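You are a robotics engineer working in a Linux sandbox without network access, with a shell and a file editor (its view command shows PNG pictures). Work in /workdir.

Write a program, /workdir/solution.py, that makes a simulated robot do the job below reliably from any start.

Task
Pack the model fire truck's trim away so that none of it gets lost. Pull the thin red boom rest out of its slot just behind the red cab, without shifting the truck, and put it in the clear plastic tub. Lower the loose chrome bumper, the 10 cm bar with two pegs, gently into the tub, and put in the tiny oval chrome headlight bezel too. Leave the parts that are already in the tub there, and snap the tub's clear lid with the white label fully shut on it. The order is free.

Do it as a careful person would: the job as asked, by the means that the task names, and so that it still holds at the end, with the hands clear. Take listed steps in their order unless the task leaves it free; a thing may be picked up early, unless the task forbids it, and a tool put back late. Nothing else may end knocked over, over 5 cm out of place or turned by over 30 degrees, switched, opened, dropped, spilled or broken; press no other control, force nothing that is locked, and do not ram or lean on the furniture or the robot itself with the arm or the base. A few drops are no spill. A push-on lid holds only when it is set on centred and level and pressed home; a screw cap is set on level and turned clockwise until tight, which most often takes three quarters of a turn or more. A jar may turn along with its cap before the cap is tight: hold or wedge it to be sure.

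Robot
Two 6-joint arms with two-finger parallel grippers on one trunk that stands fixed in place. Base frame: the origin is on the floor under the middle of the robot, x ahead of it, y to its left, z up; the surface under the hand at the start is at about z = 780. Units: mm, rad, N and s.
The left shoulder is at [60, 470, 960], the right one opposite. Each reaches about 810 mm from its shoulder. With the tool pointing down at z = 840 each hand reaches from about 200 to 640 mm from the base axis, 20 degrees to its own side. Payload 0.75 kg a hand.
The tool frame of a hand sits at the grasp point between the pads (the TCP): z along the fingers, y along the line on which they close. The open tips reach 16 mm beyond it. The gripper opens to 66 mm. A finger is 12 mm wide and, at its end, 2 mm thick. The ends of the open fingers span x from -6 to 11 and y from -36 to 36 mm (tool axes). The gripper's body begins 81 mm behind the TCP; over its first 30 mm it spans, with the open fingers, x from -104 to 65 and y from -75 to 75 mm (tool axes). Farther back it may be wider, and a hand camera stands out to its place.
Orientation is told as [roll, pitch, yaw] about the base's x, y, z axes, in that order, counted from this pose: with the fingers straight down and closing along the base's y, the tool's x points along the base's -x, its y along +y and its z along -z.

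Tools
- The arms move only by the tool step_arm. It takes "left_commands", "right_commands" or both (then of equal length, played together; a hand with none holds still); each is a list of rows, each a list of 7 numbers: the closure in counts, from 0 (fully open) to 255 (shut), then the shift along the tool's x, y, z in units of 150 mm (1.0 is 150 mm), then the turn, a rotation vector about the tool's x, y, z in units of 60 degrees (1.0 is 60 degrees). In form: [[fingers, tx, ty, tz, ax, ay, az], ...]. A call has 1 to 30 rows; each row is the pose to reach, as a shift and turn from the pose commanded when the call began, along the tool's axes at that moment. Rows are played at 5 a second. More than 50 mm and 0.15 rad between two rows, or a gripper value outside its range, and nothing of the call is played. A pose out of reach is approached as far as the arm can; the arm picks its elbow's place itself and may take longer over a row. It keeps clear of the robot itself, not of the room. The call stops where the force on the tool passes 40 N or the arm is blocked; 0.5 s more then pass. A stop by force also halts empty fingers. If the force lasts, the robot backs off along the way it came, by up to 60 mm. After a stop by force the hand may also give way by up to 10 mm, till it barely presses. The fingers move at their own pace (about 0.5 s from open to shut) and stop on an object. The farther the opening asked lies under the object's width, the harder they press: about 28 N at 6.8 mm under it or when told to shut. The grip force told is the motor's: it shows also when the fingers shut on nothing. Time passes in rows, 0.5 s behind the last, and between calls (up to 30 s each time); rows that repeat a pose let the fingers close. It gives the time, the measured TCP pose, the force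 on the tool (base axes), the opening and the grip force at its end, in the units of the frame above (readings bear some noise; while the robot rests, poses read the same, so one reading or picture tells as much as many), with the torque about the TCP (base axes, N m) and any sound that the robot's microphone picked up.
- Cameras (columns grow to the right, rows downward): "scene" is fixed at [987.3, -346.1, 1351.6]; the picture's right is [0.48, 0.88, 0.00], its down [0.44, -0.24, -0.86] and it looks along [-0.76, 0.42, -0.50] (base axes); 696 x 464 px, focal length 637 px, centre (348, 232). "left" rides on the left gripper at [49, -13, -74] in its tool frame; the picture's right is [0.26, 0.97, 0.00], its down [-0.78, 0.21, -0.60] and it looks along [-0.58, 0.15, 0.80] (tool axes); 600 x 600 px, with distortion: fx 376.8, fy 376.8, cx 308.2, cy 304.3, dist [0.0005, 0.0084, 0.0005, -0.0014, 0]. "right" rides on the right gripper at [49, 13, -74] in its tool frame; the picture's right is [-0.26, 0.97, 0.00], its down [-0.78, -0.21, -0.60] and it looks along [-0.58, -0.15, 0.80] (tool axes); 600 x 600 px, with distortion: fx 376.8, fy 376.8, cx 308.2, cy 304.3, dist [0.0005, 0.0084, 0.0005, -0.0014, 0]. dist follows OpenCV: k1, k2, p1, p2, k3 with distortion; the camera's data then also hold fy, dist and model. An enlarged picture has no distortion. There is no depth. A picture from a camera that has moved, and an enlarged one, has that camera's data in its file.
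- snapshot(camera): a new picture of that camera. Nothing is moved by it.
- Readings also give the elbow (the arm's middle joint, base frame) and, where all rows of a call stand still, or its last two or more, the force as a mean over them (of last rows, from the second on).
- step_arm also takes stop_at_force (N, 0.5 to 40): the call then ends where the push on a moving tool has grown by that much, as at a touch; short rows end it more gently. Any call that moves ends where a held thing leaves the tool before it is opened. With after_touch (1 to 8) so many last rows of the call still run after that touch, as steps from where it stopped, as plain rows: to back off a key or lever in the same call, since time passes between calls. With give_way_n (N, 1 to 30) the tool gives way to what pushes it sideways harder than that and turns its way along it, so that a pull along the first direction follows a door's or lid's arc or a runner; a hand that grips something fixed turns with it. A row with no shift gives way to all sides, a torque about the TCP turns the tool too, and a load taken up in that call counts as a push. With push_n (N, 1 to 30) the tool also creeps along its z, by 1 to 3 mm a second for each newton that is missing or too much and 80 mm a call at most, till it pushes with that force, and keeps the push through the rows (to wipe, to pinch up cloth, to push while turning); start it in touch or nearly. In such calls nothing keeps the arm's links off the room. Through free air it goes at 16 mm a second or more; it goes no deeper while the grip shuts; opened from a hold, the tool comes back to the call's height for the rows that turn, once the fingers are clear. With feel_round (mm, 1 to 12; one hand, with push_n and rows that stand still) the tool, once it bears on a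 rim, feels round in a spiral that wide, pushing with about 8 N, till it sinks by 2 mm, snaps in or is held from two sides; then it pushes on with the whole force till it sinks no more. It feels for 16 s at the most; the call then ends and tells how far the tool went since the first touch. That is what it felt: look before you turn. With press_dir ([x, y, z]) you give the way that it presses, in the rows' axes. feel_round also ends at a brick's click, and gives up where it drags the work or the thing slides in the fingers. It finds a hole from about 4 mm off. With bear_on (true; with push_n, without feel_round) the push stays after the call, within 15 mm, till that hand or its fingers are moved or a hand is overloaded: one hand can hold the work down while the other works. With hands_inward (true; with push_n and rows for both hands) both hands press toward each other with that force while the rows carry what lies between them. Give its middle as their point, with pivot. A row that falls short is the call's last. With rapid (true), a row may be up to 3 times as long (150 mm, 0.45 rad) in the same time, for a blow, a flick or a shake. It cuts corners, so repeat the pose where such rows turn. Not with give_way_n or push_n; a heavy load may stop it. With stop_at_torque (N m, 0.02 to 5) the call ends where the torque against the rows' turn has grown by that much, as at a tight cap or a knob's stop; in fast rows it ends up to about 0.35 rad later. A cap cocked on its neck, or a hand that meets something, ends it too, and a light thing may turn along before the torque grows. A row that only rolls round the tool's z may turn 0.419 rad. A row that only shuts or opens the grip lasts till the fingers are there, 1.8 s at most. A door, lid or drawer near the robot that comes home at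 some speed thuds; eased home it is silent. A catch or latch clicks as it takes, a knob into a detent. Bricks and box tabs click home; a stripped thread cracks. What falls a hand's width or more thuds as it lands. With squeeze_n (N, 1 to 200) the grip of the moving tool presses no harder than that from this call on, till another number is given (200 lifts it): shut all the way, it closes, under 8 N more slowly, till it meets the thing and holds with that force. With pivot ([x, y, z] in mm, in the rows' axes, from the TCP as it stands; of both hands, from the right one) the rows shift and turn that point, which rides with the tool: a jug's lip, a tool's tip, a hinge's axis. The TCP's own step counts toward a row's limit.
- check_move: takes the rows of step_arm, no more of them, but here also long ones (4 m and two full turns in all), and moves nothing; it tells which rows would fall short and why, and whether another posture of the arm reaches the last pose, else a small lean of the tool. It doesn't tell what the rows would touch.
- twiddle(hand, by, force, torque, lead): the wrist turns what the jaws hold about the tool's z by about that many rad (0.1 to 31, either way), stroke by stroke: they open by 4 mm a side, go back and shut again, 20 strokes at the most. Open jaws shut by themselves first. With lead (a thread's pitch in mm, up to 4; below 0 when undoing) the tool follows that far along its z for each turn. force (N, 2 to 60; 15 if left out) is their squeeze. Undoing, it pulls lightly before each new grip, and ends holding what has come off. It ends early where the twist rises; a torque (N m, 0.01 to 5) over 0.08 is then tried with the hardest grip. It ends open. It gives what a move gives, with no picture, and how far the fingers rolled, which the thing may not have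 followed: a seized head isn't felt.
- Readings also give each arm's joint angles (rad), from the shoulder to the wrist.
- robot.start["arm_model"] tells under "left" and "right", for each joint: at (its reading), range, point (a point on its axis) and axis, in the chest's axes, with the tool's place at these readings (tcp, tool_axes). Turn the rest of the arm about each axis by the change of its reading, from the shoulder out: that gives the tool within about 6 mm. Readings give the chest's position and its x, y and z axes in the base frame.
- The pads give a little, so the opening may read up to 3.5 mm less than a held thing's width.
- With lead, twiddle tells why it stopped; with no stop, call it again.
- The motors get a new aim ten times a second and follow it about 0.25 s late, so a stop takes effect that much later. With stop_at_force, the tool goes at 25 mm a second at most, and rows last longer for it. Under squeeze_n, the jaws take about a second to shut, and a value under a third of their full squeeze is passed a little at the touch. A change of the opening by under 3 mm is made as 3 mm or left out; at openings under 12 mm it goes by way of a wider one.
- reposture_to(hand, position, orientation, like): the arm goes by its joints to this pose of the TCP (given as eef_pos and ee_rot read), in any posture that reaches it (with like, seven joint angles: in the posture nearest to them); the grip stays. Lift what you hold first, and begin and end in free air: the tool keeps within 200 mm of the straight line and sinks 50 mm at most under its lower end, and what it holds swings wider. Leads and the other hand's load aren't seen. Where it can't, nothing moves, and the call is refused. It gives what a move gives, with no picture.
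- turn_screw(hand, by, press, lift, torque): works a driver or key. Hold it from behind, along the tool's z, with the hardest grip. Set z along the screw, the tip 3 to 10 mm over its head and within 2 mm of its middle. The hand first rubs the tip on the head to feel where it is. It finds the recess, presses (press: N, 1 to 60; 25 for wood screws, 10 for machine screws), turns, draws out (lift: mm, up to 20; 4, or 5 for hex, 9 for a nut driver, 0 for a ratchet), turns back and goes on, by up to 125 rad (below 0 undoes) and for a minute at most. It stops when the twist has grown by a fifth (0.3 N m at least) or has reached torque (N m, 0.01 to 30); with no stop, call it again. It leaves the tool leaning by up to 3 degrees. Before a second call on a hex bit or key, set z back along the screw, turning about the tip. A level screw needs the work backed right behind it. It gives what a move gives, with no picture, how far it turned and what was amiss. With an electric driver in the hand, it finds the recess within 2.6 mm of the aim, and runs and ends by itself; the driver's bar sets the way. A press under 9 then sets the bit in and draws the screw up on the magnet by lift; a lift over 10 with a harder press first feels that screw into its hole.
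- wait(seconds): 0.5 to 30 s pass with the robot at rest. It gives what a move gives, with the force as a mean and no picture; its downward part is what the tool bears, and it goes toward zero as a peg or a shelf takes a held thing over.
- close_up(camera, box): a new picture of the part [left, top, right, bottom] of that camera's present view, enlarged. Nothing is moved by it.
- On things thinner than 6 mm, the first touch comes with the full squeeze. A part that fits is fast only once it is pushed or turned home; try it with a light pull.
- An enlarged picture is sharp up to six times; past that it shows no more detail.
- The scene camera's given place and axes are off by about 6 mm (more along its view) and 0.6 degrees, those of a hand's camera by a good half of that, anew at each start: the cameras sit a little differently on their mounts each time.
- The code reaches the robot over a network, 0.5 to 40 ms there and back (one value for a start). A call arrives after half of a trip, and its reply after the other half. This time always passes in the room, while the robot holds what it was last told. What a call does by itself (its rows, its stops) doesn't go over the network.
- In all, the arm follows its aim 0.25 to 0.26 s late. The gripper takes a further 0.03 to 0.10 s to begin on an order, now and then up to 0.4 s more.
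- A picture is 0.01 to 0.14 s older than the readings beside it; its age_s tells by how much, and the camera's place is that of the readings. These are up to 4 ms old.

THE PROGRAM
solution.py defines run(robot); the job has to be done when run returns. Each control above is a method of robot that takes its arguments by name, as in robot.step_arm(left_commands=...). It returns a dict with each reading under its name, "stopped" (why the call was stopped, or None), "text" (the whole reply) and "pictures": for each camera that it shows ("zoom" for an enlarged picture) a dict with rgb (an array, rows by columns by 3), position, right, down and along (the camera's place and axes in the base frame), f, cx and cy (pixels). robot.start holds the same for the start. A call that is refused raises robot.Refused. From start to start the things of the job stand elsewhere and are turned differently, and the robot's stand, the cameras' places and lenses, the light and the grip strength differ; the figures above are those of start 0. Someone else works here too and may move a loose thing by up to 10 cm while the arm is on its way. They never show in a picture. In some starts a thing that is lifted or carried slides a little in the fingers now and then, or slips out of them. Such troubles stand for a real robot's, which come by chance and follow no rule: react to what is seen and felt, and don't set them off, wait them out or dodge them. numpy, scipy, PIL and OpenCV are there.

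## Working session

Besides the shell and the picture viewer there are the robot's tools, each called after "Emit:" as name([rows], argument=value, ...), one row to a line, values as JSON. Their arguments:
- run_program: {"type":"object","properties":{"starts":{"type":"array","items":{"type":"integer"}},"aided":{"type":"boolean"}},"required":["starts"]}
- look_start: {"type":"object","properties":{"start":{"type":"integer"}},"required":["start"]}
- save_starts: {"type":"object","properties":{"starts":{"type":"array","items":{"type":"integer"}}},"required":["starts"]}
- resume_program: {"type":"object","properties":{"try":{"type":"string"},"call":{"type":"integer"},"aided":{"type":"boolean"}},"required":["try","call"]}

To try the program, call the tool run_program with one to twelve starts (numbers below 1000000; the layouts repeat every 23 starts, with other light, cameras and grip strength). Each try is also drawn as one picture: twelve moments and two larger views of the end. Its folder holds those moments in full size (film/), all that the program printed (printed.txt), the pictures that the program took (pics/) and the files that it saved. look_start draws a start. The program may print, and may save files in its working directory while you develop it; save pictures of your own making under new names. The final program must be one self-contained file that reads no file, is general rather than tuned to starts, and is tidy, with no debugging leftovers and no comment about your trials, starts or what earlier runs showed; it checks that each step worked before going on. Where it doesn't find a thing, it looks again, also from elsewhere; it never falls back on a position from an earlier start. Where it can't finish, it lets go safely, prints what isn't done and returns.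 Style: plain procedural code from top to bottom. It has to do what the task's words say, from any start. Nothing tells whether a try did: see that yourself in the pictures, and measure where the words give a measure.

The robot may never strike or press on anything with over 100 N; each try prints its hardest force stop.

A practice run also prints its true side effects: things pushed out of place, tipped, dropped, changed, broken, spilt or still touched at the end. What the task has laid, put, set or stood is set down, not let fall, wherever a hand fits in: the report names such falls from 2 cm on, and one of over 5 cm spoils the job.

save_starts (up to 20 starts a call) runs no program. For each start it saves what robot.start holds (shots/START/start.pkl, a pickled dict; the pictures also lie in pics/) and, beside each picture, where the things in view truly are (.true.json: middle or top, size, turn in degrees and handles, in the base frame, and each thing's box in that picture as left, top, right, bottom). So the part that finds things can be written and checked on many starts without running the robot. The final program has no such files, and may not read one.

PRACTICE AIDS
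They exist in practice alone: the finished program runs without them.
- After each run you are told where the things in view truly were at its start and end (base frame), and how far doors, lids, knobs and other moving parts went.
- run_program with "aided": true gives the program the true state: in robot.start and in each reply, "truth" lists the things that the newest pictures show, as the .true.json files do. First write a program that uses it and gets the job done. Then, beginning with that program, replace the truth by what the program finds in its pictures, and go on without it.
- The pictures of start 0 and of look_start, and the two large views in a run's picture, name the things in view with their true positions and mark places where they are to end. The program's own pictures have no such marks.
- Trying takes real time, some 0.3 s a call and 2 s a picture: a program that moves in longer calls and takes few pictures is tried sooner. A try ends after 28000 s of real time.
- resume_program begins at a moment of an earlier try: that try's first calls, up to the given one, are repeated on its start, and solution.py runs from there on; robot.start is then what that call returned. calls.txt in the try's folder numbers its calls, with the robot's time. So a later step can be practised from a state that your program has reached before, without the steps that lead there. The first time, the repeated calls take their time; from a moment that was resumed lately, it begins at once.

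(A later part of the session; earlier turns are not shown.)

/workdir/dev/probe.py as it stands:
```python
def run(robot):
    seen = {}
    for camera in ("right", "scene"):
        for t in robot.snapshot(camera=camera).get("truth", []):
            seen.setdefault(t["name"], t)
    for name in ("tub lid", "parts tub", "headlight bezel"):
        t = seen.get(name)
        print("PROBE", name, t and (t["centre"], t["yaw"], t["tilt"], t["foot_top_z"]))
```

Emit:
resume_program(try="072_start5016", call=268, aided=true)

```text
start 5016: the program ran to its end; ended at 477 s after 2 calls; force stops 1, the hardest at 40 N; side effects: none; picture: runs/074_start5016/film.png
truly, at the start (base frame, mm): boom rest middle [638.0, 54.0, 854.0], turned -89.0 degrees; parts tub middle [405.0, 39.0, 805.0], turned -171.0 degrees; chrome bumper middle [348.0, 219.0, 792.0], turned 177.0 degrees; headlight bezel middle [295.0, 220.0, 782.0], turned 55.0 degrees; tub lid middle [380.0, -150.0, 783.0], turned -90.0 degrees; roof beacon middle [395.0, 23.0, 786.0], turned -175.0 degrees; roof beacon middle [427.0, 25.0, 786.0], turned -175.0 degrees; model extinguisher middle [393.0, 80.0, 785.0], turned -165.0 degrees; model extinguisher middle [416.0, 83.0, 785.0], turned -175.0 degrees; rear left wheel middle [608.0, -175.0, 804.0], turned to -0.0 degrees (shut 0.0, open 360.0); model fire truck middle [640.0, -49.0, 824.0], turned -89.0 degrees; front left wheel middle [595.0, 104.0, 804.0], turned to -0.0 degrees (shut 0.0, open 360.0); truck cab middle [637.0, 128.0, 841.0], turned -89.0 degrees; rear right wheel middle [677.0, -173.0, 804.0], turned to -0.0 degrees (shut 0.0, open 360.0)
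truly, at the end (base frame, mm): boom rest middle [360.0, 59.0, 783.0], turned 167.0 degrees; parts tub middle [396.0, 43.0, 805.0], turned -171.0 degrees; chrome bumper middle [403.0, 6.0, 794.0], turned 128.0 degrees; headlight bezel middle [416.0, 55.0, 783.0], turned 99.0 degrees; tub lid middle [396.0, 43.0, 828.0], turned -171.0 degrees; roof beacon middle [386.0, 27.0, 786.0], turned -174.0 degrees; roof beacon middle [419.0, 30.0, 786.0], turned -177.0 degrees; model extinguisher middle [386.0, 85.0, 785.0], turned -166.0 degrees; model extinguisher middle [408.0, 87.0, 785.0], turned -175.0 degrees; model fire truck middle [640.0, -47.0, 824.0], turned -89.0 degrees; clothes peg leg middle [520.0, 590.0, 790.0], turned to -0.0 degrees (shut 0.0, open 14.0); clothes peg middle [520.0, 585.0, 784.0], turned -95.0 degrees; clothes peg leg middle [550.0, 590.0, 790.0], turned to -0.0 degrees (shut 0.0, open 14.0); clothes peg middle [550.0, 585.0, 784.0], turned -87.0 degrees; front left wheel middle [595.0, 106.0, 804.0], turned to -5.6 degrees (shut 0.0, open 360.0); rear right wheel middle [677.0, -171.0, 804.0], turned to -5.6 degrees (shut 0.0, open 360.0)
truly, parts that move: rear left wheel turns from 0 (shut) to 360 (open) degrees: -0 at the start, -5.6 to -0 on the way, -5.6 at the end; front left wheel turns from 0 (shut) to 360 (open) degrees: -0 at the start, -5.6 to -0 on the way, -5.6 at the end; rear right wheel turns from 0 (shut) to 360 (open) degrees: -0 at the start, -5.6 to -0 on the way, -5.6 at the end; clothes peg leg turns from 0 (shut) to 14 (open) degrees: -0 at the start, -0 to -0 on the way, -0 at the end; front right wheel turns from 0 (shut) to 360 (open) degrees: -0 at the start, -5.6 to -0 on the way, -5.6 at the end; clothes peg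 leg turns from 0 (shut) to 14 (open) degrees: -0 at the start, -0 to -0 on the way, -0 at the end; clothes peg leg turns from 0 (shut) to 14 (open) degrees: -0 at the start, -0 to -0 on the way, -0 at the end
PROBE tub lid ([396.0, 43.0, 828.0], -171.0, 0, [824.0, 831.0])
PROBE parts tub ([396.0, 43.0, 805.0], -171.0, 0, [780.0, 830.0])
PROBE headlight bezel ([416.0, 55.0, 783.0], 99.0, 0, [781.0, 786.0])
```

```bash
cd /workdir; cp solution_072.py solution.py; wc -l solution.py
```

```text
1843 solution.py
```

```bash
cd /workdir; cp dev/probe.py solution.py
```

```text
(no output)
```

Emit:
resume_program(try="072_start5013", call=216, aided=true)

```text
start 5013: the program ran to its end; ended at 408 s after 2 calls; force stops 0; side effects: none; picture: runs/075_start5013/film.png
truly, at the start (base frame, mm): boom rest middle [638.0, 53.0, 854.0], turned -89.0 degrees; parts tub middle [393.0, 28.0, 805.0], turned -101.0 degrees; chrome bumper middle [443.0, 263.0, 792.0], turned 13.0 degrees; headlight bezel middle [364.0, 278.0, 782.0], turned 102.0 degrees; tub lid middle [380.0, -150.0, 783.0], turned -90.0 degrees; model extinguisher middle [350.0, 31.0, 785.0], turned -95.0 degrees; roof beacon middle [405.0, 13.0, 786.0], turned -105.0 degrees; model extinguisher middle [356.0, 52.0, 785.0], turned -105.0 degrees; roof beacon middle [413.0, 44.0, 786.0], turned -105.0 degrees; rear left wheel middle [608.0, -175.0, 804.0], turned to -0.0 degrees (shut 0.0, open 360.0); model fire truck middle [640.0, -49.0, 824.0], turned -89.0 degrees; front left wheel middle [595.0, 104.0, 804.0], turned to -0.0 degrees (shut 0.0, open 360.0); truck cab middle [637.0, 128.0, 841.0], turned -89.0 degrees; magnifier head middle [652.0, 268.0, 1254.0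], turned to -0.0 degrees (shut -15.0, open 60.0)
truly, at the end (base frame, mm): boom rest middle [371.0, -1.0, 783.0], turned -130.0 degrees; parts tub middle [393.0, 30.0, 805.0], turned -101.0 degrees; chrome bumper middle [433.0, 25.0, 794.0], turned -160.0 degrees; headlight bezel middle [389.0, 53.0, 783.0], turned 169.0 degrees; tub lid middle [393.0, 30.0, 828.0], turned -101.0 degrees; roof beacon middle [404.0, 14.0, 786.0], turned -103.0 degrees; model extinguisher middle [349.0, 32.0, 785.0], turned -95.0 degrees; model extinguisher middle [355.0, 53.0, 785.0], turned -105.0 degrees; roof beacon middle [413.0, 46.0, 786.0], turned -105.0 degrees; clothes peg leg middle [521.0, 590.0, 790.0], turned to -0.0 degrees (shut 0.0, open 14.0); clothes peg middle [520.0, 585.0, 784.0], turned -95.0 degrees; clothes peg leg middle [550.0, 590.0, 790.0], turned to -0.0 degrees (shut 0.0, open 14.0); model fire truck middle [640.0, -49.0, 824.0], turned -89.0 degrees; clothes peg middle [550.0, 585.0, 784.0], turned -87.0 degrees; clothes peg leg middle [579.0, 590.0, 790.0], turned to -0.0 degrees (shut 0.0, open 14.0); clothes peg middle [580.0, 585.0, 784.0], turned -79.0 degrees
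truly, parts that move: rear left wheel turns from 0 (shut) to 360 (open) degrees: -0 at the start, -1.9 to 5.1 on the way, -1.9 at the end; front left wheel turns from 0 (shut) to 360 (open) degrees: -0 at the start, -1.9 to 5.1 on the way, -1.9 at the end; magnifier head turns from -15 (shut) to 60 (open) degrees: -0 at the start, -0 to -0 on the way, -0 at the end; clothes peg leg turns from 0 (shut) to 14 (open) degrees: -0 at the start, -0 to -0 on the way, -0 at the end; clothes peg leg turns from 0 (shut) to 14 (open) degrees: -0 at the start, -0 to -0 on the way, -0 at the end; clothes peg leg turns from 0 (shut) to 14 (open) degrees: -0 at the start, -0 to -0 on the way, -0 at the end; clothes peg leg turns from 0 (shut) to 14 (open) degrees: -0 at the start, -0 to -0 on the way, -0 at the end
PROBE tub lid ([393.0, 30.0, 828.0], -101.0, 0, [824.0, 831.0])
PROBE parts tub ([393.0, 30.0, 805.0], -101.0, 0, [780.0, 830.0])
PROBE headlight bezel ([389.0, 53.0, 783.0], 169.0, 0, [781.0, 786.0])
```

Emit:
resume_program(try="072_start5014", call=209, aided=true)

```text
start 5014: the program ran to its end; ended at 381 s after 2 calls; force stops 0; side effects: none; picture: runs/076_start5014/film.png
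truly, at the start (base frame, mm): boom rest middle [638.0, 54.0, 854.0], turned -89.0 degrees; parts tub middle [414.0, 41.0, 805.0], turned -124.0 degrees; chrome bumper middle [376.0, 179.0, 792.0], turned -89.0 degrees; headlight bezel middle [433.0, 264.0, 782.0], turned -26.0 degrees; tub lid middle [380.0, -150.0, 783.0], turned -90.0 degrees; roof beacon middle [419.0, 23.0, 786.0], turned -128.0 degrees; model extinguisher middle [376.0, 61.0, 785.0], turned -118.0 degrees; model extinguisher middle [389.0, 78.0, 785.0], turned -128.0 degrees; roof beacon middle [439.0, 48.0, 786.0], turned -128.0 degrees; truck cab middle [637.0, 128.0, 841.0], turned -89.0 degrees; magnifier head middle [651.0, 268.0, 1254.0], turned to -0.0 degrees (shut -15.0, open 60.0); rear left wheel middle [608.0, -175.0, 804.0], turned to -0.0 degrees (shut 0.0, open 360.0); model fire truck middle [640.0, -49.0, 824.0], turned -89.0 degrees; clothes peg leg middle [520.0, 590.0, 790.0], turned to -0.0 degrees (shut 0.0, open 14.0); mirror head middle [752.0, 130.0, 785.0], turned -90.0 degrees; clothes peg middle [520.0, 585.0, 784.0], turned -95.0 degrees
truly, at the end (base frame, mm): boom rest middle [371.0, 33.0, 783.0], turned -118.0 degrees; parts tub middle [411.0, 45.0, 805.0], turned -124.0 degrees; chrome bumper middle [444.0, 24.0, 794.0], turned 177.0 degrees; headlight bezel middle [415.0, 68.0, 783.0], turned -34.0 degrees; tub lid middle [411.0, 45.0, 828.0], turned -124.0 degrees; roof beacon middle [415.0, 26.0, 786.0], turned -126.0 degrees; model extinguisher middle [372.0, 64.0, 785.0], turned -118.0 degrees; roof beacon middle [436.0, 52.0, 786.0], turned -129.0 degrees; model extinguisher middle [386.0, 82.0, 785.0], turned -128.0 degrees; model fire truck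 middle [640.0, -47.0, 824.0], turned -89.0 degrees; clothes peg leg middle [520.0, 590.0, 790.0], turned to -0.0 degrees (shut 0.0, open 14.0); clothes peg middle [520.0, 585.0, 784.0], turned -95.0 degrees; clothes peg leg middle [550.0, 590.0, 790.0], turned to -0.0 degrees (shut 0.0, open 14.0); clothes peg middle [550.0, 585.0, 784.0], turned -87.0 degrees; clothes peg leg middle [579.0, 590.0, 790.0], turned to -0.0 degrees (shut 0.0, open 14.0); clothes peg middle [580.0, 585.0, 784.0], turned -79.0 degrees
truly, parts that move: magnifier head turns from -15 (shut) to 60 (open) degrees: -0 at the start, -0 to -0 on the way, -0 at the end; rear left wheel turns from 0 (shut) to 360 (open) degrees: -0 at the start, -5.6 to -0 on the way, -5.6 at the end; clothes peg leg turns from 0 (shut) to 14 (open) degrees: -0 at the start, -0 to -0 on the way, -0 at the end; clothes peg leg turns from 0 (shut) to 14 (open) degrees: -0 at the start, -0 to -0 on the way, -0 at the end; clothes peg leg turns from 0 (shut) to 14 (open) degrees: -0 at the start, -0 to -0 on the way, -0 at the end; clothes peg leg turns from 0 (shut) to 14 (open) degrees: -0 at the start, -0 to -0 on the way, -0 at the end
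PROBE tub lid ([411.0, 45.0, 828.0], -124.0, 0, [824.0, 831.0])
PROBE parts tub ([411.0, 45.0, 805.0], -124.0, 0, [780.0, 830.0])
PROBE headlight bezel ([415.0, 68.0, 783.0], -34.0, 0, [781.0, 786.0])
```

Emit:
resume_program(try="072_start5015", call=245, aided=true)

```text
start 5015: the program ran to its end; ended at 438 s after 2 calls; force stops 0; side effects: none; picture: runs/077_start5015/film.png
truly, at the start (base frame, mm): boom rest middle [638.0, 53.0, 854.0], turned -89.0 degrees; parts tub middle [378.0, 47.0, 805.0], turned 162.0 degrees; chrome bumper middle [458.0, 224.0, 792.0], turned 156.0 degrees; headlight bezel middle [248.0, 230.0, 782.0], turned -175.0 degrees; model extinguisher middle [386.0, 89.0, 785.0], turned 168.0 degrees; model extinguisher middle [407.0, 81.0, 785.0], turned 158.0 degrees; tub lid middle [380.0, -150.0, 783.0], turned -90.0 degrees; roof beacon middle [362.0, 37.0, 786.0], turned 158.0 degrees; roof beacon middle [392.0, 25.0, 786.0], turned 158.0 degrees; front left wheel middle [595.0, 104.0, 804.0], turned to -0.0 degrees (shut 0.0, open 360.0); truck cab middle [637.0, 128.0, 841.0], turned -89.0 degrees; rear left wheel middle [608.0, -175.0, 804.0], turned to -0.0 degrees (shut 0.0, open 360.0); model fire truck middle [640.0, -49.0, 824.0], turned -89.0 degrees
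truly, at the end (base frame, mm): boom rest middle [349.0, 77.0, 783.0], turned -6.0 degrees; parts tub middle [371.0, 50.0, 805.0], turned 163.0 degrees; chrome bumper middle [357.0, -4.0, 794.0], turned -107.0 degrees; headlight bezel middle [393.0, 54.0, 783.0], turned 73.0 degrees; tub lid middle [371.0, 50.0, 828.0], turned -17.0 degrees; roof beacon middle [388.0, 27.0, 786.0], turned 157.0 degrees; roof beacon middle [355.0, 39.0, 786.0], turned 161.0 degrees; model extinguisher middle [402.0, 84.0, 785.0], turned 159.0 degrees; model extinguisher middle [381.0, 91.0, 785.0], turned 169.0 degrees; clothes peg leg middle [521.0, 590.0, 790.0], turned to -0.0 degrees (shut 0.0, open 14.0); clothes peg middle [520.0, 585.0, 784.0], turned -95.0 degrees; clothes peg leg middle [550.0, 590.0, 790.0], turned to -0.0 degrees (shut 0.0, open 14.0); clothes peg middle [550.0, 585.0, 784.0], turned -87.0 degrees; model fire truck middle [640.0, -49.0, 824.0], turned -89.0 degrees; clothes peg leg middle [579.0, 590.0, 790.0], turned to -0.0 degrees (shut 0.0, open 14.0); clothes peg middle [580.0, 585.0, 784.0], turned -79.0 degrees
truly, parts that move: front left wheel turns from 0 (shut) to 360 (open) degrees: -0 at the start, -1.1 to 2.4 on the way, -1.1 at the end; rear left wheel turns from 0 (shut) to 360 (open) degrees: -0 at the start, -1.1 to 2.4 on the way, -1.1 at the end; clothes peg leg turns from 0 (shut) to 14 (open) degrees: -0 at the start, -0 to -0 on the way, -0 at the end; clothes peg leg turns from 0 (shut) to 14 (open) degrees: -0 at the start, -0 to -0 on the way, -0 at the end; clothes peg leg turns from 0 (shut) to 14 (open) degrees: -0 at the start, -0 to -0 on the way, -0 at the end; rear right wheel turns from 0 (shut) to 360 (open) degrees: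 -0 at the start, -1.1 to -0 on the way, -1.1 at the end; front right wheel turns from 0 (shut) to 360 (open) degrees: -0 at the start, -1.1 to 2.4 on the way, -1.1 at the end; clothes peg leg turns from 0 (shut) to 14 (open) degrees: -0 at the start, -0 to -0 on the way, -0 at the end
PROBE tub lid ([371.0, 50.0, 828.0], -17.0, 0, [824.0, 831.0])
PROBE parts tub ([371.0, 50.0, 805.0], 163.0, 0, [780.0, 830.0])
PROBE headlight bezel ([393.0, 54.0, 783.0], 73.0, 0, [781.0, 786.0])
```

Emit:
resume_program(try="072_start5017", call=226, aided=true)

```text
start 5017: the program ran to its end; ended at 404 s after 2 calls; force stops 0; side effects: none; picture: runs/078_start5017/film.png
truly, at the start (base frame, mm): boom rest middle [638.0, 53.0, 854.0], turned -89.0 degrees; parts tub middle [368.0, 36.0, 805.0], turned -80.0 degrees; chrome bumper middle [335.0, 272.0, 792.0], turned -18.0 degrees; headlight bezel middle [449.0, 150.0, 782.0], turned -24.0 degrees; model extinguisher middle [327.0, 23.0, 785.0], turned -74.0 degrees; model extinguisher middle [324.0, 45.0, 785.0], turned -84.0 degrees; roof beacon middle [385.0, 27.0, 786.0], turned -84.0 degrees; tub lid middle [380.0, -150.0, 783.0], turned -90.0 degrees; roof beacon middle [381.0, 59.0, 786.0], turned -84.0 degrees; truck cab middle [637.0, 128.0, 841.0], turned -89.0 degrees; front left wheel middle [595.0, 104.0, 804.0], turned to -0.0 degrees (shut 0.0, open 360.0); model fire truck middle [640.0, -49.0, 824.0], turned -89.0 degrees; rear left wheel middle [608.0, -175.0, 804.0], turned to -0.0 degrees (shut 0.0, open 360.0)
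truly, at the end (base frame, mm): boom rest middle [361.0, 5.0, 783.0], turned -93.0 degrees; parts tub middle [366.0, 38.0, 805.0], turned -80.0 degrees; chrome bumper middle [425.0, 47.0, 794.0], turned 11.0 degrees; headlight bezel middle [356.0, 57.0, 783.0], turned 10.0 degrees; tub lid middle [366.0, 38.0, 828.0], turned -80.0 degrees; model extinguisher middle [326.0, 25.0, 785.0], turned -74.0 degrees; roof beacon middle [383.0, 28.0, 786.0], turned -82.0 degrees; model extinguisher middle [323.0, 47.0, 785.0], turned -84.0 degrees; roof beacon middle [379.0, 61.0, 786.0], turned -85.0 degrees; clothes peg leg middle [521.0, 590.0, 790.0], turned to -0.0 degrees (shut 0.0, open 14.0); clothes peg middle [520.0, 585.0, 784.0], turned -95.0 degrees; rear left wheel middle [608.0, -175.0, 804.0], turned to 1.7 degrees (shut 0.0, open 360.0); clothes peg leg middle [550.0, 590.0, 790.0], turned to -0.0 degrees (shut 0.0, open 14.0); clothes peg middle [550.0, 585.0, 784.0], turned -87.0 degrees; clothes peg leg middle [579.0, 590.0, 790.0], turned to -0.0 degrees (shut 0.0, open 14.0); model fire truck middle [640.0, -50.0, 824.0], turned -89.0 degrees
truly, parts that move: front left wheel turns from 0 (shut) to 360 (open) degrees: -0 at the start, -0 to 5.6 on the way, 1.7 at the end; rear left wheel turns from 0 (shut) to 360 (open) degrees: -0 at the start, -0 to 5.6 on the way, 1.7 at the end; clothes peg leg turns from 0 (shut) to 14 (open) degrees: -0 at the start, -0 to -0 on the way, -0 at the end; clothes peg leg turns from 0 (shut) to 14 (open) degrees: -0 at the start, -0 to -0 on the way, -0 at the end; clothes peg leg turns from 0 (shut) to 14 (open) degrees: -0 at the start, -0 to -0 on the way, -0 at the end
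PROBE tub lid ([366.0, 38.0, 828.0], -80.0, 0, [824.0, 831.0])
PROBE parts tub ([366.0, 38.0, 805.0], -80.0, 0, [780.0, 830.0])
PROBE headlight bezel ([356.0, 57.0, 783.0], 10.0, 0, [781.0, 786.0])
```

Emit:
resume_program(try="072_start5019", call=212, aided=true)

```text
start 5019: the program ran to its end; ended at 385 s after 2 calls; force stops 0; side effects: none; picture: runs/079_start5019/film.png
truly, at the start (base frame, mm): boom rest middle [638.0, 53.0, 854.0], turned -89.0 degrees; parts tub middle [380.0, 30.0, 805.0], turned -90.0 degrees; chrome bumper middle [372.0, 248.0, 792.0], turned 58.0 degrees; headlight bezel middle [345.0, 115.0, 782.0], turned 84.0 degrees; tub lid middle [380.0, -150.0, 783.0], turned -90.0 degrees; model extinguisher middle [337.0, 25.0, 785.0], turned -84.0 degrees; roof beacon middle [395.0, 18.0, 786.0], turned -94.0 degrees; model extinguisher middle [339.0, 47.0, 785.0], turned -94.0 degrees; roof beacon middle [397.0, 50.0, 786.0], turned -94.0 degrees; rear left wheel middle [608.0, -175.0, 804.0], turned to -0.0 degrees (shut 0.0, open 360.0); model fire truck middle [640.0, -49.0, 824.0], turned -89.0 degrees; front left wheel middle [595.0, 104.0, 804.0], turned to -0.0 degrees (shut 0.0, open 360.0); magnifier head middle [652.0, 268.0, 1254.0], turned to -0.0 degrees (shut -15.0, open 60.0); truck cab middle [637.0, 128.0, 841.0], turned -89.0 degrees
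truly, at the end (base frame, mm): boom rest middle [364.0, -2.0, 783.0], turned -112.0 degrees; parts tub middle [379.0, 30.0, 805.0], turned -90.0 degrees; chrome bumper middle [433.0, 33.0, 794.0], turned 16.0 degrees; headlight bezel middle [369.0, 50.0, 783.0], turned -180.0 degrees; tub lid middle [379.0, 30.0, 828.0], turned -90.0 degrees; roof beacon middle [394.0, 17.0, 786.0], turned -93.0 degrees; model extinguisher middle [337.0, 25.0, 785.0], turned -84.0 degrees; model extinguisher middle [338.0, 47.0, 785.0], turned -94.0 degrees; roof beacon middle [396.0, 50.0, 786.0], turned -95.0 degrees; clothes peg leg middle [521.0, 590.0, 790.0], turned to -0.0 degrees (shut 0.0, open 14.0); clothes peg middle [520.0, 585.0, 784.0], turned -95.0 degrees; clothes peg leg middle [550.0, 590.0, 790.0], turned to -0.0 degrees (shut 0.0, open 14.0); model fire truck middle [640.0, -50.0, 824.0], turned -89.0 degrees; clothes peg middle [550.0, 585.0, 784.0], turned -87.0 degrees; clothes peg leg middle [579.0, 590.0, 790.0], turned to -0.0 degrees (shut 0.0, open 14.0); clothes peg middle [580.0, 585.0, 784.0], turned -79.0 degrees
truly, parts that move: rear left wheel turns from 0 (shut) to 360 (open) degrees: -0 at the start, -0 to 1 on the way, 1 at the end; front left wheel turns from 0 (shut) to 360 (open) degrees: -0 at the start, -0.3 to 4.8 on the way, 1 at the end; magnifier head turns from -15 (shut) to 60 (open) degrees: -0 at the start, -0 to -0 on the way, -0 at the end; clothes peg leg turns from 0 (shut) to 14 (open) degrees: -0 at the start, -0 to -0 on the way, -0 at the end; clothes peg leg turns from 0 (shut) to 14 (open) degrees: -0 at the start, -0 to -0 on the way, -0 at the end; clothes peg leg turns from 0 (shut) to 14 (open) degrees: -0 at the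 start, -0 to -0 on the way, -0 at the end
PROBE tub lid ([379.0, 30.0, 828.0], -90.0, 0, [824.0, 831.0])
PROBE parts tub ([379.0, 30.0, 805.0], -90.0, 0, [780.0, 830.0])
PROBE headlight bezel ([369.0, 50.0, 783.0], -180.0, 0, [781.0, 786.0])
```

Emit:
resume_program(try="072_start5020", call=226, aided=true)

```text
start 5020: the program ran to its end; ended at 427 s after 2 calls; force stops 0; side effects: none; picture: runs/080_start5020/film.png
truly, at the start (base frame, mm): boom rest middle [638.0, 53.0, 854.0], turned -89.0 degrees; parts tub middle [398.0, 48.0, 805.0], turned -42.0 degrees; chrome bumper middle [387.0, 283.0, 792.0], turned -16.0 degrees; headlight bezel middle [256.0, 284.0, 782.0], turned -63.0 degrees; model extinguisher middle [373.0, 13.0, 785.0], turned -36.0 degrees; model extinguisher middle [358.0, 29.0, 785.0], turned -46.0 degrees; tub lid middle [380.0, -150.0, 783.0], turned -90.0 degrees; roof beacon middle [417.0, 51.0, 786.0], turned -46.0 degrees; roof beacon middle [395.0, 74.0, 786.0], turned -46.0 degrees; magnifier head middle [652.0, 268.0, 1254.0], turned to -0.0 degrees (shut -15.0, open 60.0); truck cab middle [637.0, 128.0, 841.0], turned -89.0 degrees; front left wheel middle [595.0, 104.0, 804.0], turned to -0.0 degrees (shut 0.0, open 360.0); rear left wheel middle [608.0, -175.0, 804.0], turned to -0.0 degrees (shut 0.0, open 360.0); model fire truck middle [640.0, -49.0, 824.0], turned -89.0 degrees
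truly, at the end (base frame, mm): boom rest middle [405.0, 8.0, 783.0], turned 161.0 degrees; parts tub middle [396.0, 47.0, 805.0], turned -42.0 degrees; chrome bumper middle [423.0, 79.0, 794.0], turned -102.0 degrees; headlight bezel middle [374.0, 55.0, 783.0], turned 48.0 degrees; tub lid middle [396.0, 47.0, 828.0], turned -42.0 degrees; model extinguisher middle [370.0, 13.0, 785.0], turned -36.0 degrees; model extinguisher middle [355.0, 28.0, 785.0], turned -46.0 degrees; roof beacon middle [415.0, 49.0, 786.0], turned -45.0 degrees; roof beacon middle [389.0, 75.0, 786.0], turned -53.0 degrees; clothes peg leg middle [521.0, 590.0, 790.0], turned to -0.0 degrees (shut 0.0, open 14.0); clothes peg middle [520.0, 585.0, 784.0], turned -95.0 degrees; model fire truck middle [639.0, -47.0, 824.0], turned -89.0 degrees; clothes peg leg middle [550.0, 590.0, 790.0], turned to -0.0 degrees (shut 0.0, open 14.0); clothes peg middle [550.0, 585.0, 784.0], turned -87.0 degrees; front left wheel middle [595.0, 106.0, 804.0], turned to -5.6 degrees (shut 0.0, open 360.0); clothes peg leg middle [579.0, 590.0, 790.0], turned to -0.0 degrees (shut 0.0, open 14.0)
truly, parts that move: magnifier head turns from -15 (shut) to 60 (open) degrees: -0 at the start, -0 to -0 on the way, -0 at the end; front left wheel turns from 0 (shut) to 360 (open) degrees: -0 at the start, -5.6 to 5.6 on the way, -5.6 at the end; rear left wheel turns from 0 (shut) to 360 (open) degrees: -0 at the start, -5.6 to 5.6 on the way, -5.6 at the end; clothes peg leg turns from 0 (shut) to 14 (open) degrees: -0 at the start, -0 to -0 on the way, -0 at the end; clothes peg leg turns from 0 (shut) to 14 (open) degrees: -0 at the start, -0 to -0 on the way, -0 at the end; clothes peg leg turns from 0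 (shut) to 14 (open) degrees: -0 at the start, -0 to -0 on the way, -0 at the end; clothes peg leg turns from 0 (shut) to 14 (open) degrees: -0 at the start, -0 to -0 on the way, -0 at the end
PROBE tub lid ([396.0, 47.0, 828.0], -42.0, 0, [824.0, 831.0])
PROBE parts tub ([396.0, 47.0, 805.0], -42.0, 0, [780.0, 830.0])
PROBE headlight bezel ([374.0, 55.0, 783.0], 48.0, 0, [781.0, 786.0])
```

Emit:
resume_program(try="072_start5021", call=209, aided=true)

```text
start 5021: the program ran to its end; ended at 384 s after 2 calls; force stops 0; side effects: none; picture: runs/081_start5021/film.png
truly, at the start (base frame, mm): boom rest middle [638.0, 53.0, 854.0], turned -89.0 degrees; parts tub middle [408.0, 41.0, 805.0], turned 110.0 degrees; chrome bumper middle [348.0, 275.0, 792.0], turned 161.0 degrees; headlight bezel middle [422.0, 259.0, 782.0], turned -19.0 degrees; roof beacon middle [399.0, 16.0, 786.0], turned 106.0 degrees; tub lid middle [380.0, -150.0, 783.0], turned -90.0 degrees; roof beacon middle [390.0, 47.0, 786.0], turned 106.0 degrees; model extinguisher middle [453.0, 39.0, 785.0], turned 106.0 degrees; model extinguisher middle [446.0, 60.0, 785.0], turned 116.0 degrees; model fire truck middle [640.0, -49.0, 824.0], turned -89.0 degrees; rear left wheel middle [608.0, -175.0, 804.0], turned to -0.0 degrees (shut 0.0, open 360.0); magnifier head middle [652.0, 268.0, 1254.0], turned to -0.0 degrees (shut -15.0, open 60.0); truck cab middle [637.0, 128.0, 841.0], turned -89.0 degrees; front right wheel middle [679.0, 106.0, 804.0], turned to -0.0 degrees (shut 0.0, open 360.0)
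truly, at the end (base frame, mm): boom rest middle [408.0, 86.0, 783.0], turned -78.0 degrees; parts tub middle [406.0, 44.0, 805.0], turned 110.0 degrees; chrome bumper middle [353.0, 22.0, 794.0], turned -160.0 degrees; headlight bezel middle [422.0, 29.0, 783.0], turned -160.0 degrees; tub lid middle [406.0, 44.0, 828.0], turned -70.0 degrees; roof beacon middle [398.0, 19.0, 786.0], turned 105.0 degrees; roof beacon middle [388.0, 52.0, 786.0], turned 108.0 degrees; model extinguisher middle [451.0, 41.0, 785.0], turned 106.0 degrees; model extinguisher middle [445.0, 63.0, 785.0], turned 116.0 degrees; model fire truck middle [640.0, -50.0, 824.0], turned -89.0 degrees; clothes peg leg middle [521.0, 590.0, 790.0], turned to -0.0 degrees (shut 0.0, open 14.0); clothes peg middle [520.0, 585.0, 784.0], turned -95.0 degrees; clothes peg leg middle [550.0, 590.0, 790.0], turned to -0.0 degrees (shut 0.0, open 14.0); clothes peg middle [550.0, 585.0, 784.0], turned -87.0 degrees; clothes peg leg middle [579.0, 590.0, 790.0], turned to -0.0 degrees (shut 0.0, open 14.0); clothes peg middle [580.0, 585.0, 784.0], turned -79.0 degrees
truly, parts that move: rear left wheel turns from 0 (shut) to 360 (open) degrees: -0 at the start, -0 to 1.5 on the way, 1.5 at the end; magnifier head turns from -15 (shut) to 60 (open) degrees: -0 at the start, -0 to -0 on the way, -0 at the end; front right wheel turns from 0 (shut) to 360 (open) degrees: -0 at the start, -0.3 to 1.5 on the way, 1.5 at the end; clothes peg leg turns from 0 (shut) to 14 (open) degrees: -0 at the start, -0 to -0 on the way, -0 at the end; clothes peg leg turns from 0 (shut) to 14 (open) degrees: -0 at the start, -0 to -0 on the way, -0 at the end; clothes peg leg turns from 0 (shut) to 14 (open) degrees: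 -0 at the start, -0 to -0 on the way, -0 at the end; clothes peg leg turns from 0 (shut) to 14 (open) degrees: -0 at the start, -0 to -0 on the way, -0 at the end
PROBE tub lid ([406.0, 44.0, 828.0], -70.0, 0, [824.0, 831.0])
PROBE parts tub ([406.0, 44.0, 805.0], 110.0, 0, [780.0, 830.0])
PROBE headlight bezel ([422.0, 29.0, 783.0], -160.0, 0, [781.0, 786.0])
```

Emit:
resume_program(try="072_start5023", call=223, aided=true)

```text
start 5023: the program ran to its end; ended at 412 s after 2 calls; force stops 0; side effects: none; picture: runs/082_start5023/film.png
truly, at the start (base frame, mm): boom rest middle [638.0, 53.0, 854.0], turned -89.0 degrees; parts tub middle [370.0, 44.0, 805.0], turned -105.0 degrees; chrome bumper middle [302.0, 252.0, 792.0], turned 27.0 degrees; headlight bezel middle [244.0, 168.0, 782.0], turned -113.0 degrees; tub lid middle [380.0, -150.0, 783.0], turned -90.0 degrees; roof beacon middle [381.0, 28.0, 786.0], turned -109.0 degrees; model extinguisher middle [328.0, 50.0, 785.0], turned -99.0 degrees; roof beacon middle [392.0, 59.0, 786.0], turned -109.0 degrees; model extinguisher middle [335.0, 71.0, 785.0], turned -109.0 degrees; truck cab middle [637.0, 128.0, 841.0], turned -89.0 degrees; magnifier head middle [652.0, 268.0, 1254.0], turned to -0.0 degrees (shut -15.0, open 60.0); rear left wheel middle [608.0, -175.0, 804.0], turned to -0.0 degrees (shut 0.0, open 360.0); model fire truck middle [640.0, -49.0, 824.0], turned -89.0 degrees; front left wheel middle [595.0, 104.0, 804.0], turned to -0.0 degrees (shut 0.0, open 360.0); clothes peg leg middle [521.0, 590.0, 790.0], turned to -0.0 degrees (shut 0.0, open 14.0); clothes peg middle [520.0, 585.0, 784.0], turned -95.0 degrees
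truly, at the end (base frame, mm): boom rest middle [340.0, 16.0, 783.0], turned -94.0 degrees; parts tub middle [370.0, 42.0, 805.0], turned -105.0 degrees; chrome bumper middle [424.0, 32.0, 794.0], turned 0.0 degrees; headlight bezel middle [368.0, 65.0, 783.0], turned -15.0 degrees; tub lid middle [370.0, 42.0, 828.0], turned -105.0 degrees; roof beacon middle [381.0, 26.0, 786.0], turned -107.0 degrees; model extinguisher middle [328.0, 48.0, 785.0], turned -99.0 degrees; roof beacon middle [392.0, 57.0, 786.0], turned -110.0 degrees; clothes peg leg middle [521.0, 590.0, 790.0], turned to -0.0 degrees (shut 0.0, open 14.0); clothes peg middle [520.0, 585.0, 784.0], turned -95.0 degrees; clothes peg leg middle [550.0, 590.0, 790.0], turned to -0.0 degrees (shut 0.0, open 14.0); model fire truck middle [639.0, -47.0, 824.0], turned -89.0 degrees; clothes peg middle [550.0, 585.0, 784.0], turned -87.0 degrees; clothes peg leg middle [579.0, 590.0, 790.0], turned to -0.0 degrees (shut 0.0, open 14.0); front left wheel middle [595.0, 106.0, 804.0], turned to -5.6 degrees (shut 0.0, open 360.0); clothes peg middle [580.0, 585.0, 784.0], turned -79.0 degrees
truly, parts that move: magnifier head turns from -15 (shut) to 60 (open) degrees: -0 at the start, -0 to -0 on the way, -0 at the end; rear left wheel turns from 0 (shut) to 360 (open) degrees: -0 at the start, -5.2 to -0 on the way, -5.2 at the end; front left wheel turns from 0 (shut) to 360 (open) degrees: -0 at the start, -5.6 to -0 on the way, -5.6 at the end; clothes peg leg turns from 0 (shut) to 14 (open) degrees: -0 at the start, -0 to -0 on the way, -0 at the end; clothes peg leg turns from 0 (shut) to 14 (open) degrees: -0 at the start, -0 to -0 on the way, -0 at the end; clothes peg leg turns from 0 (shut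) to 14 (open) degrees: -0 at the start, -0 to -0 on the way, -0 at the end; clothes peg leg turns from 0 (shut) to 14 (open) degrees: -0 at the start, -0 to -0 on the way, -0 at the end
PROBE tub lid ([370.0, 42.0, 828.0], -105.0, 0, [824.0, 831.0])
PROBE parts tub ([370.0, 42.0, 805.0], -105.0, 0, [780.0, 830.0])
PROBE headlight bezel ([368.0, 65.0, 783.0], -15.0, 0, [781.0, 786.0])
```

```bash
cd /workdir; cp solution_072.py solution.py; wc -l solution.py; cat src/*.py | cmp - solution.py && echo same-as-src
```

```text
1843 solution.py
same-as-src
```

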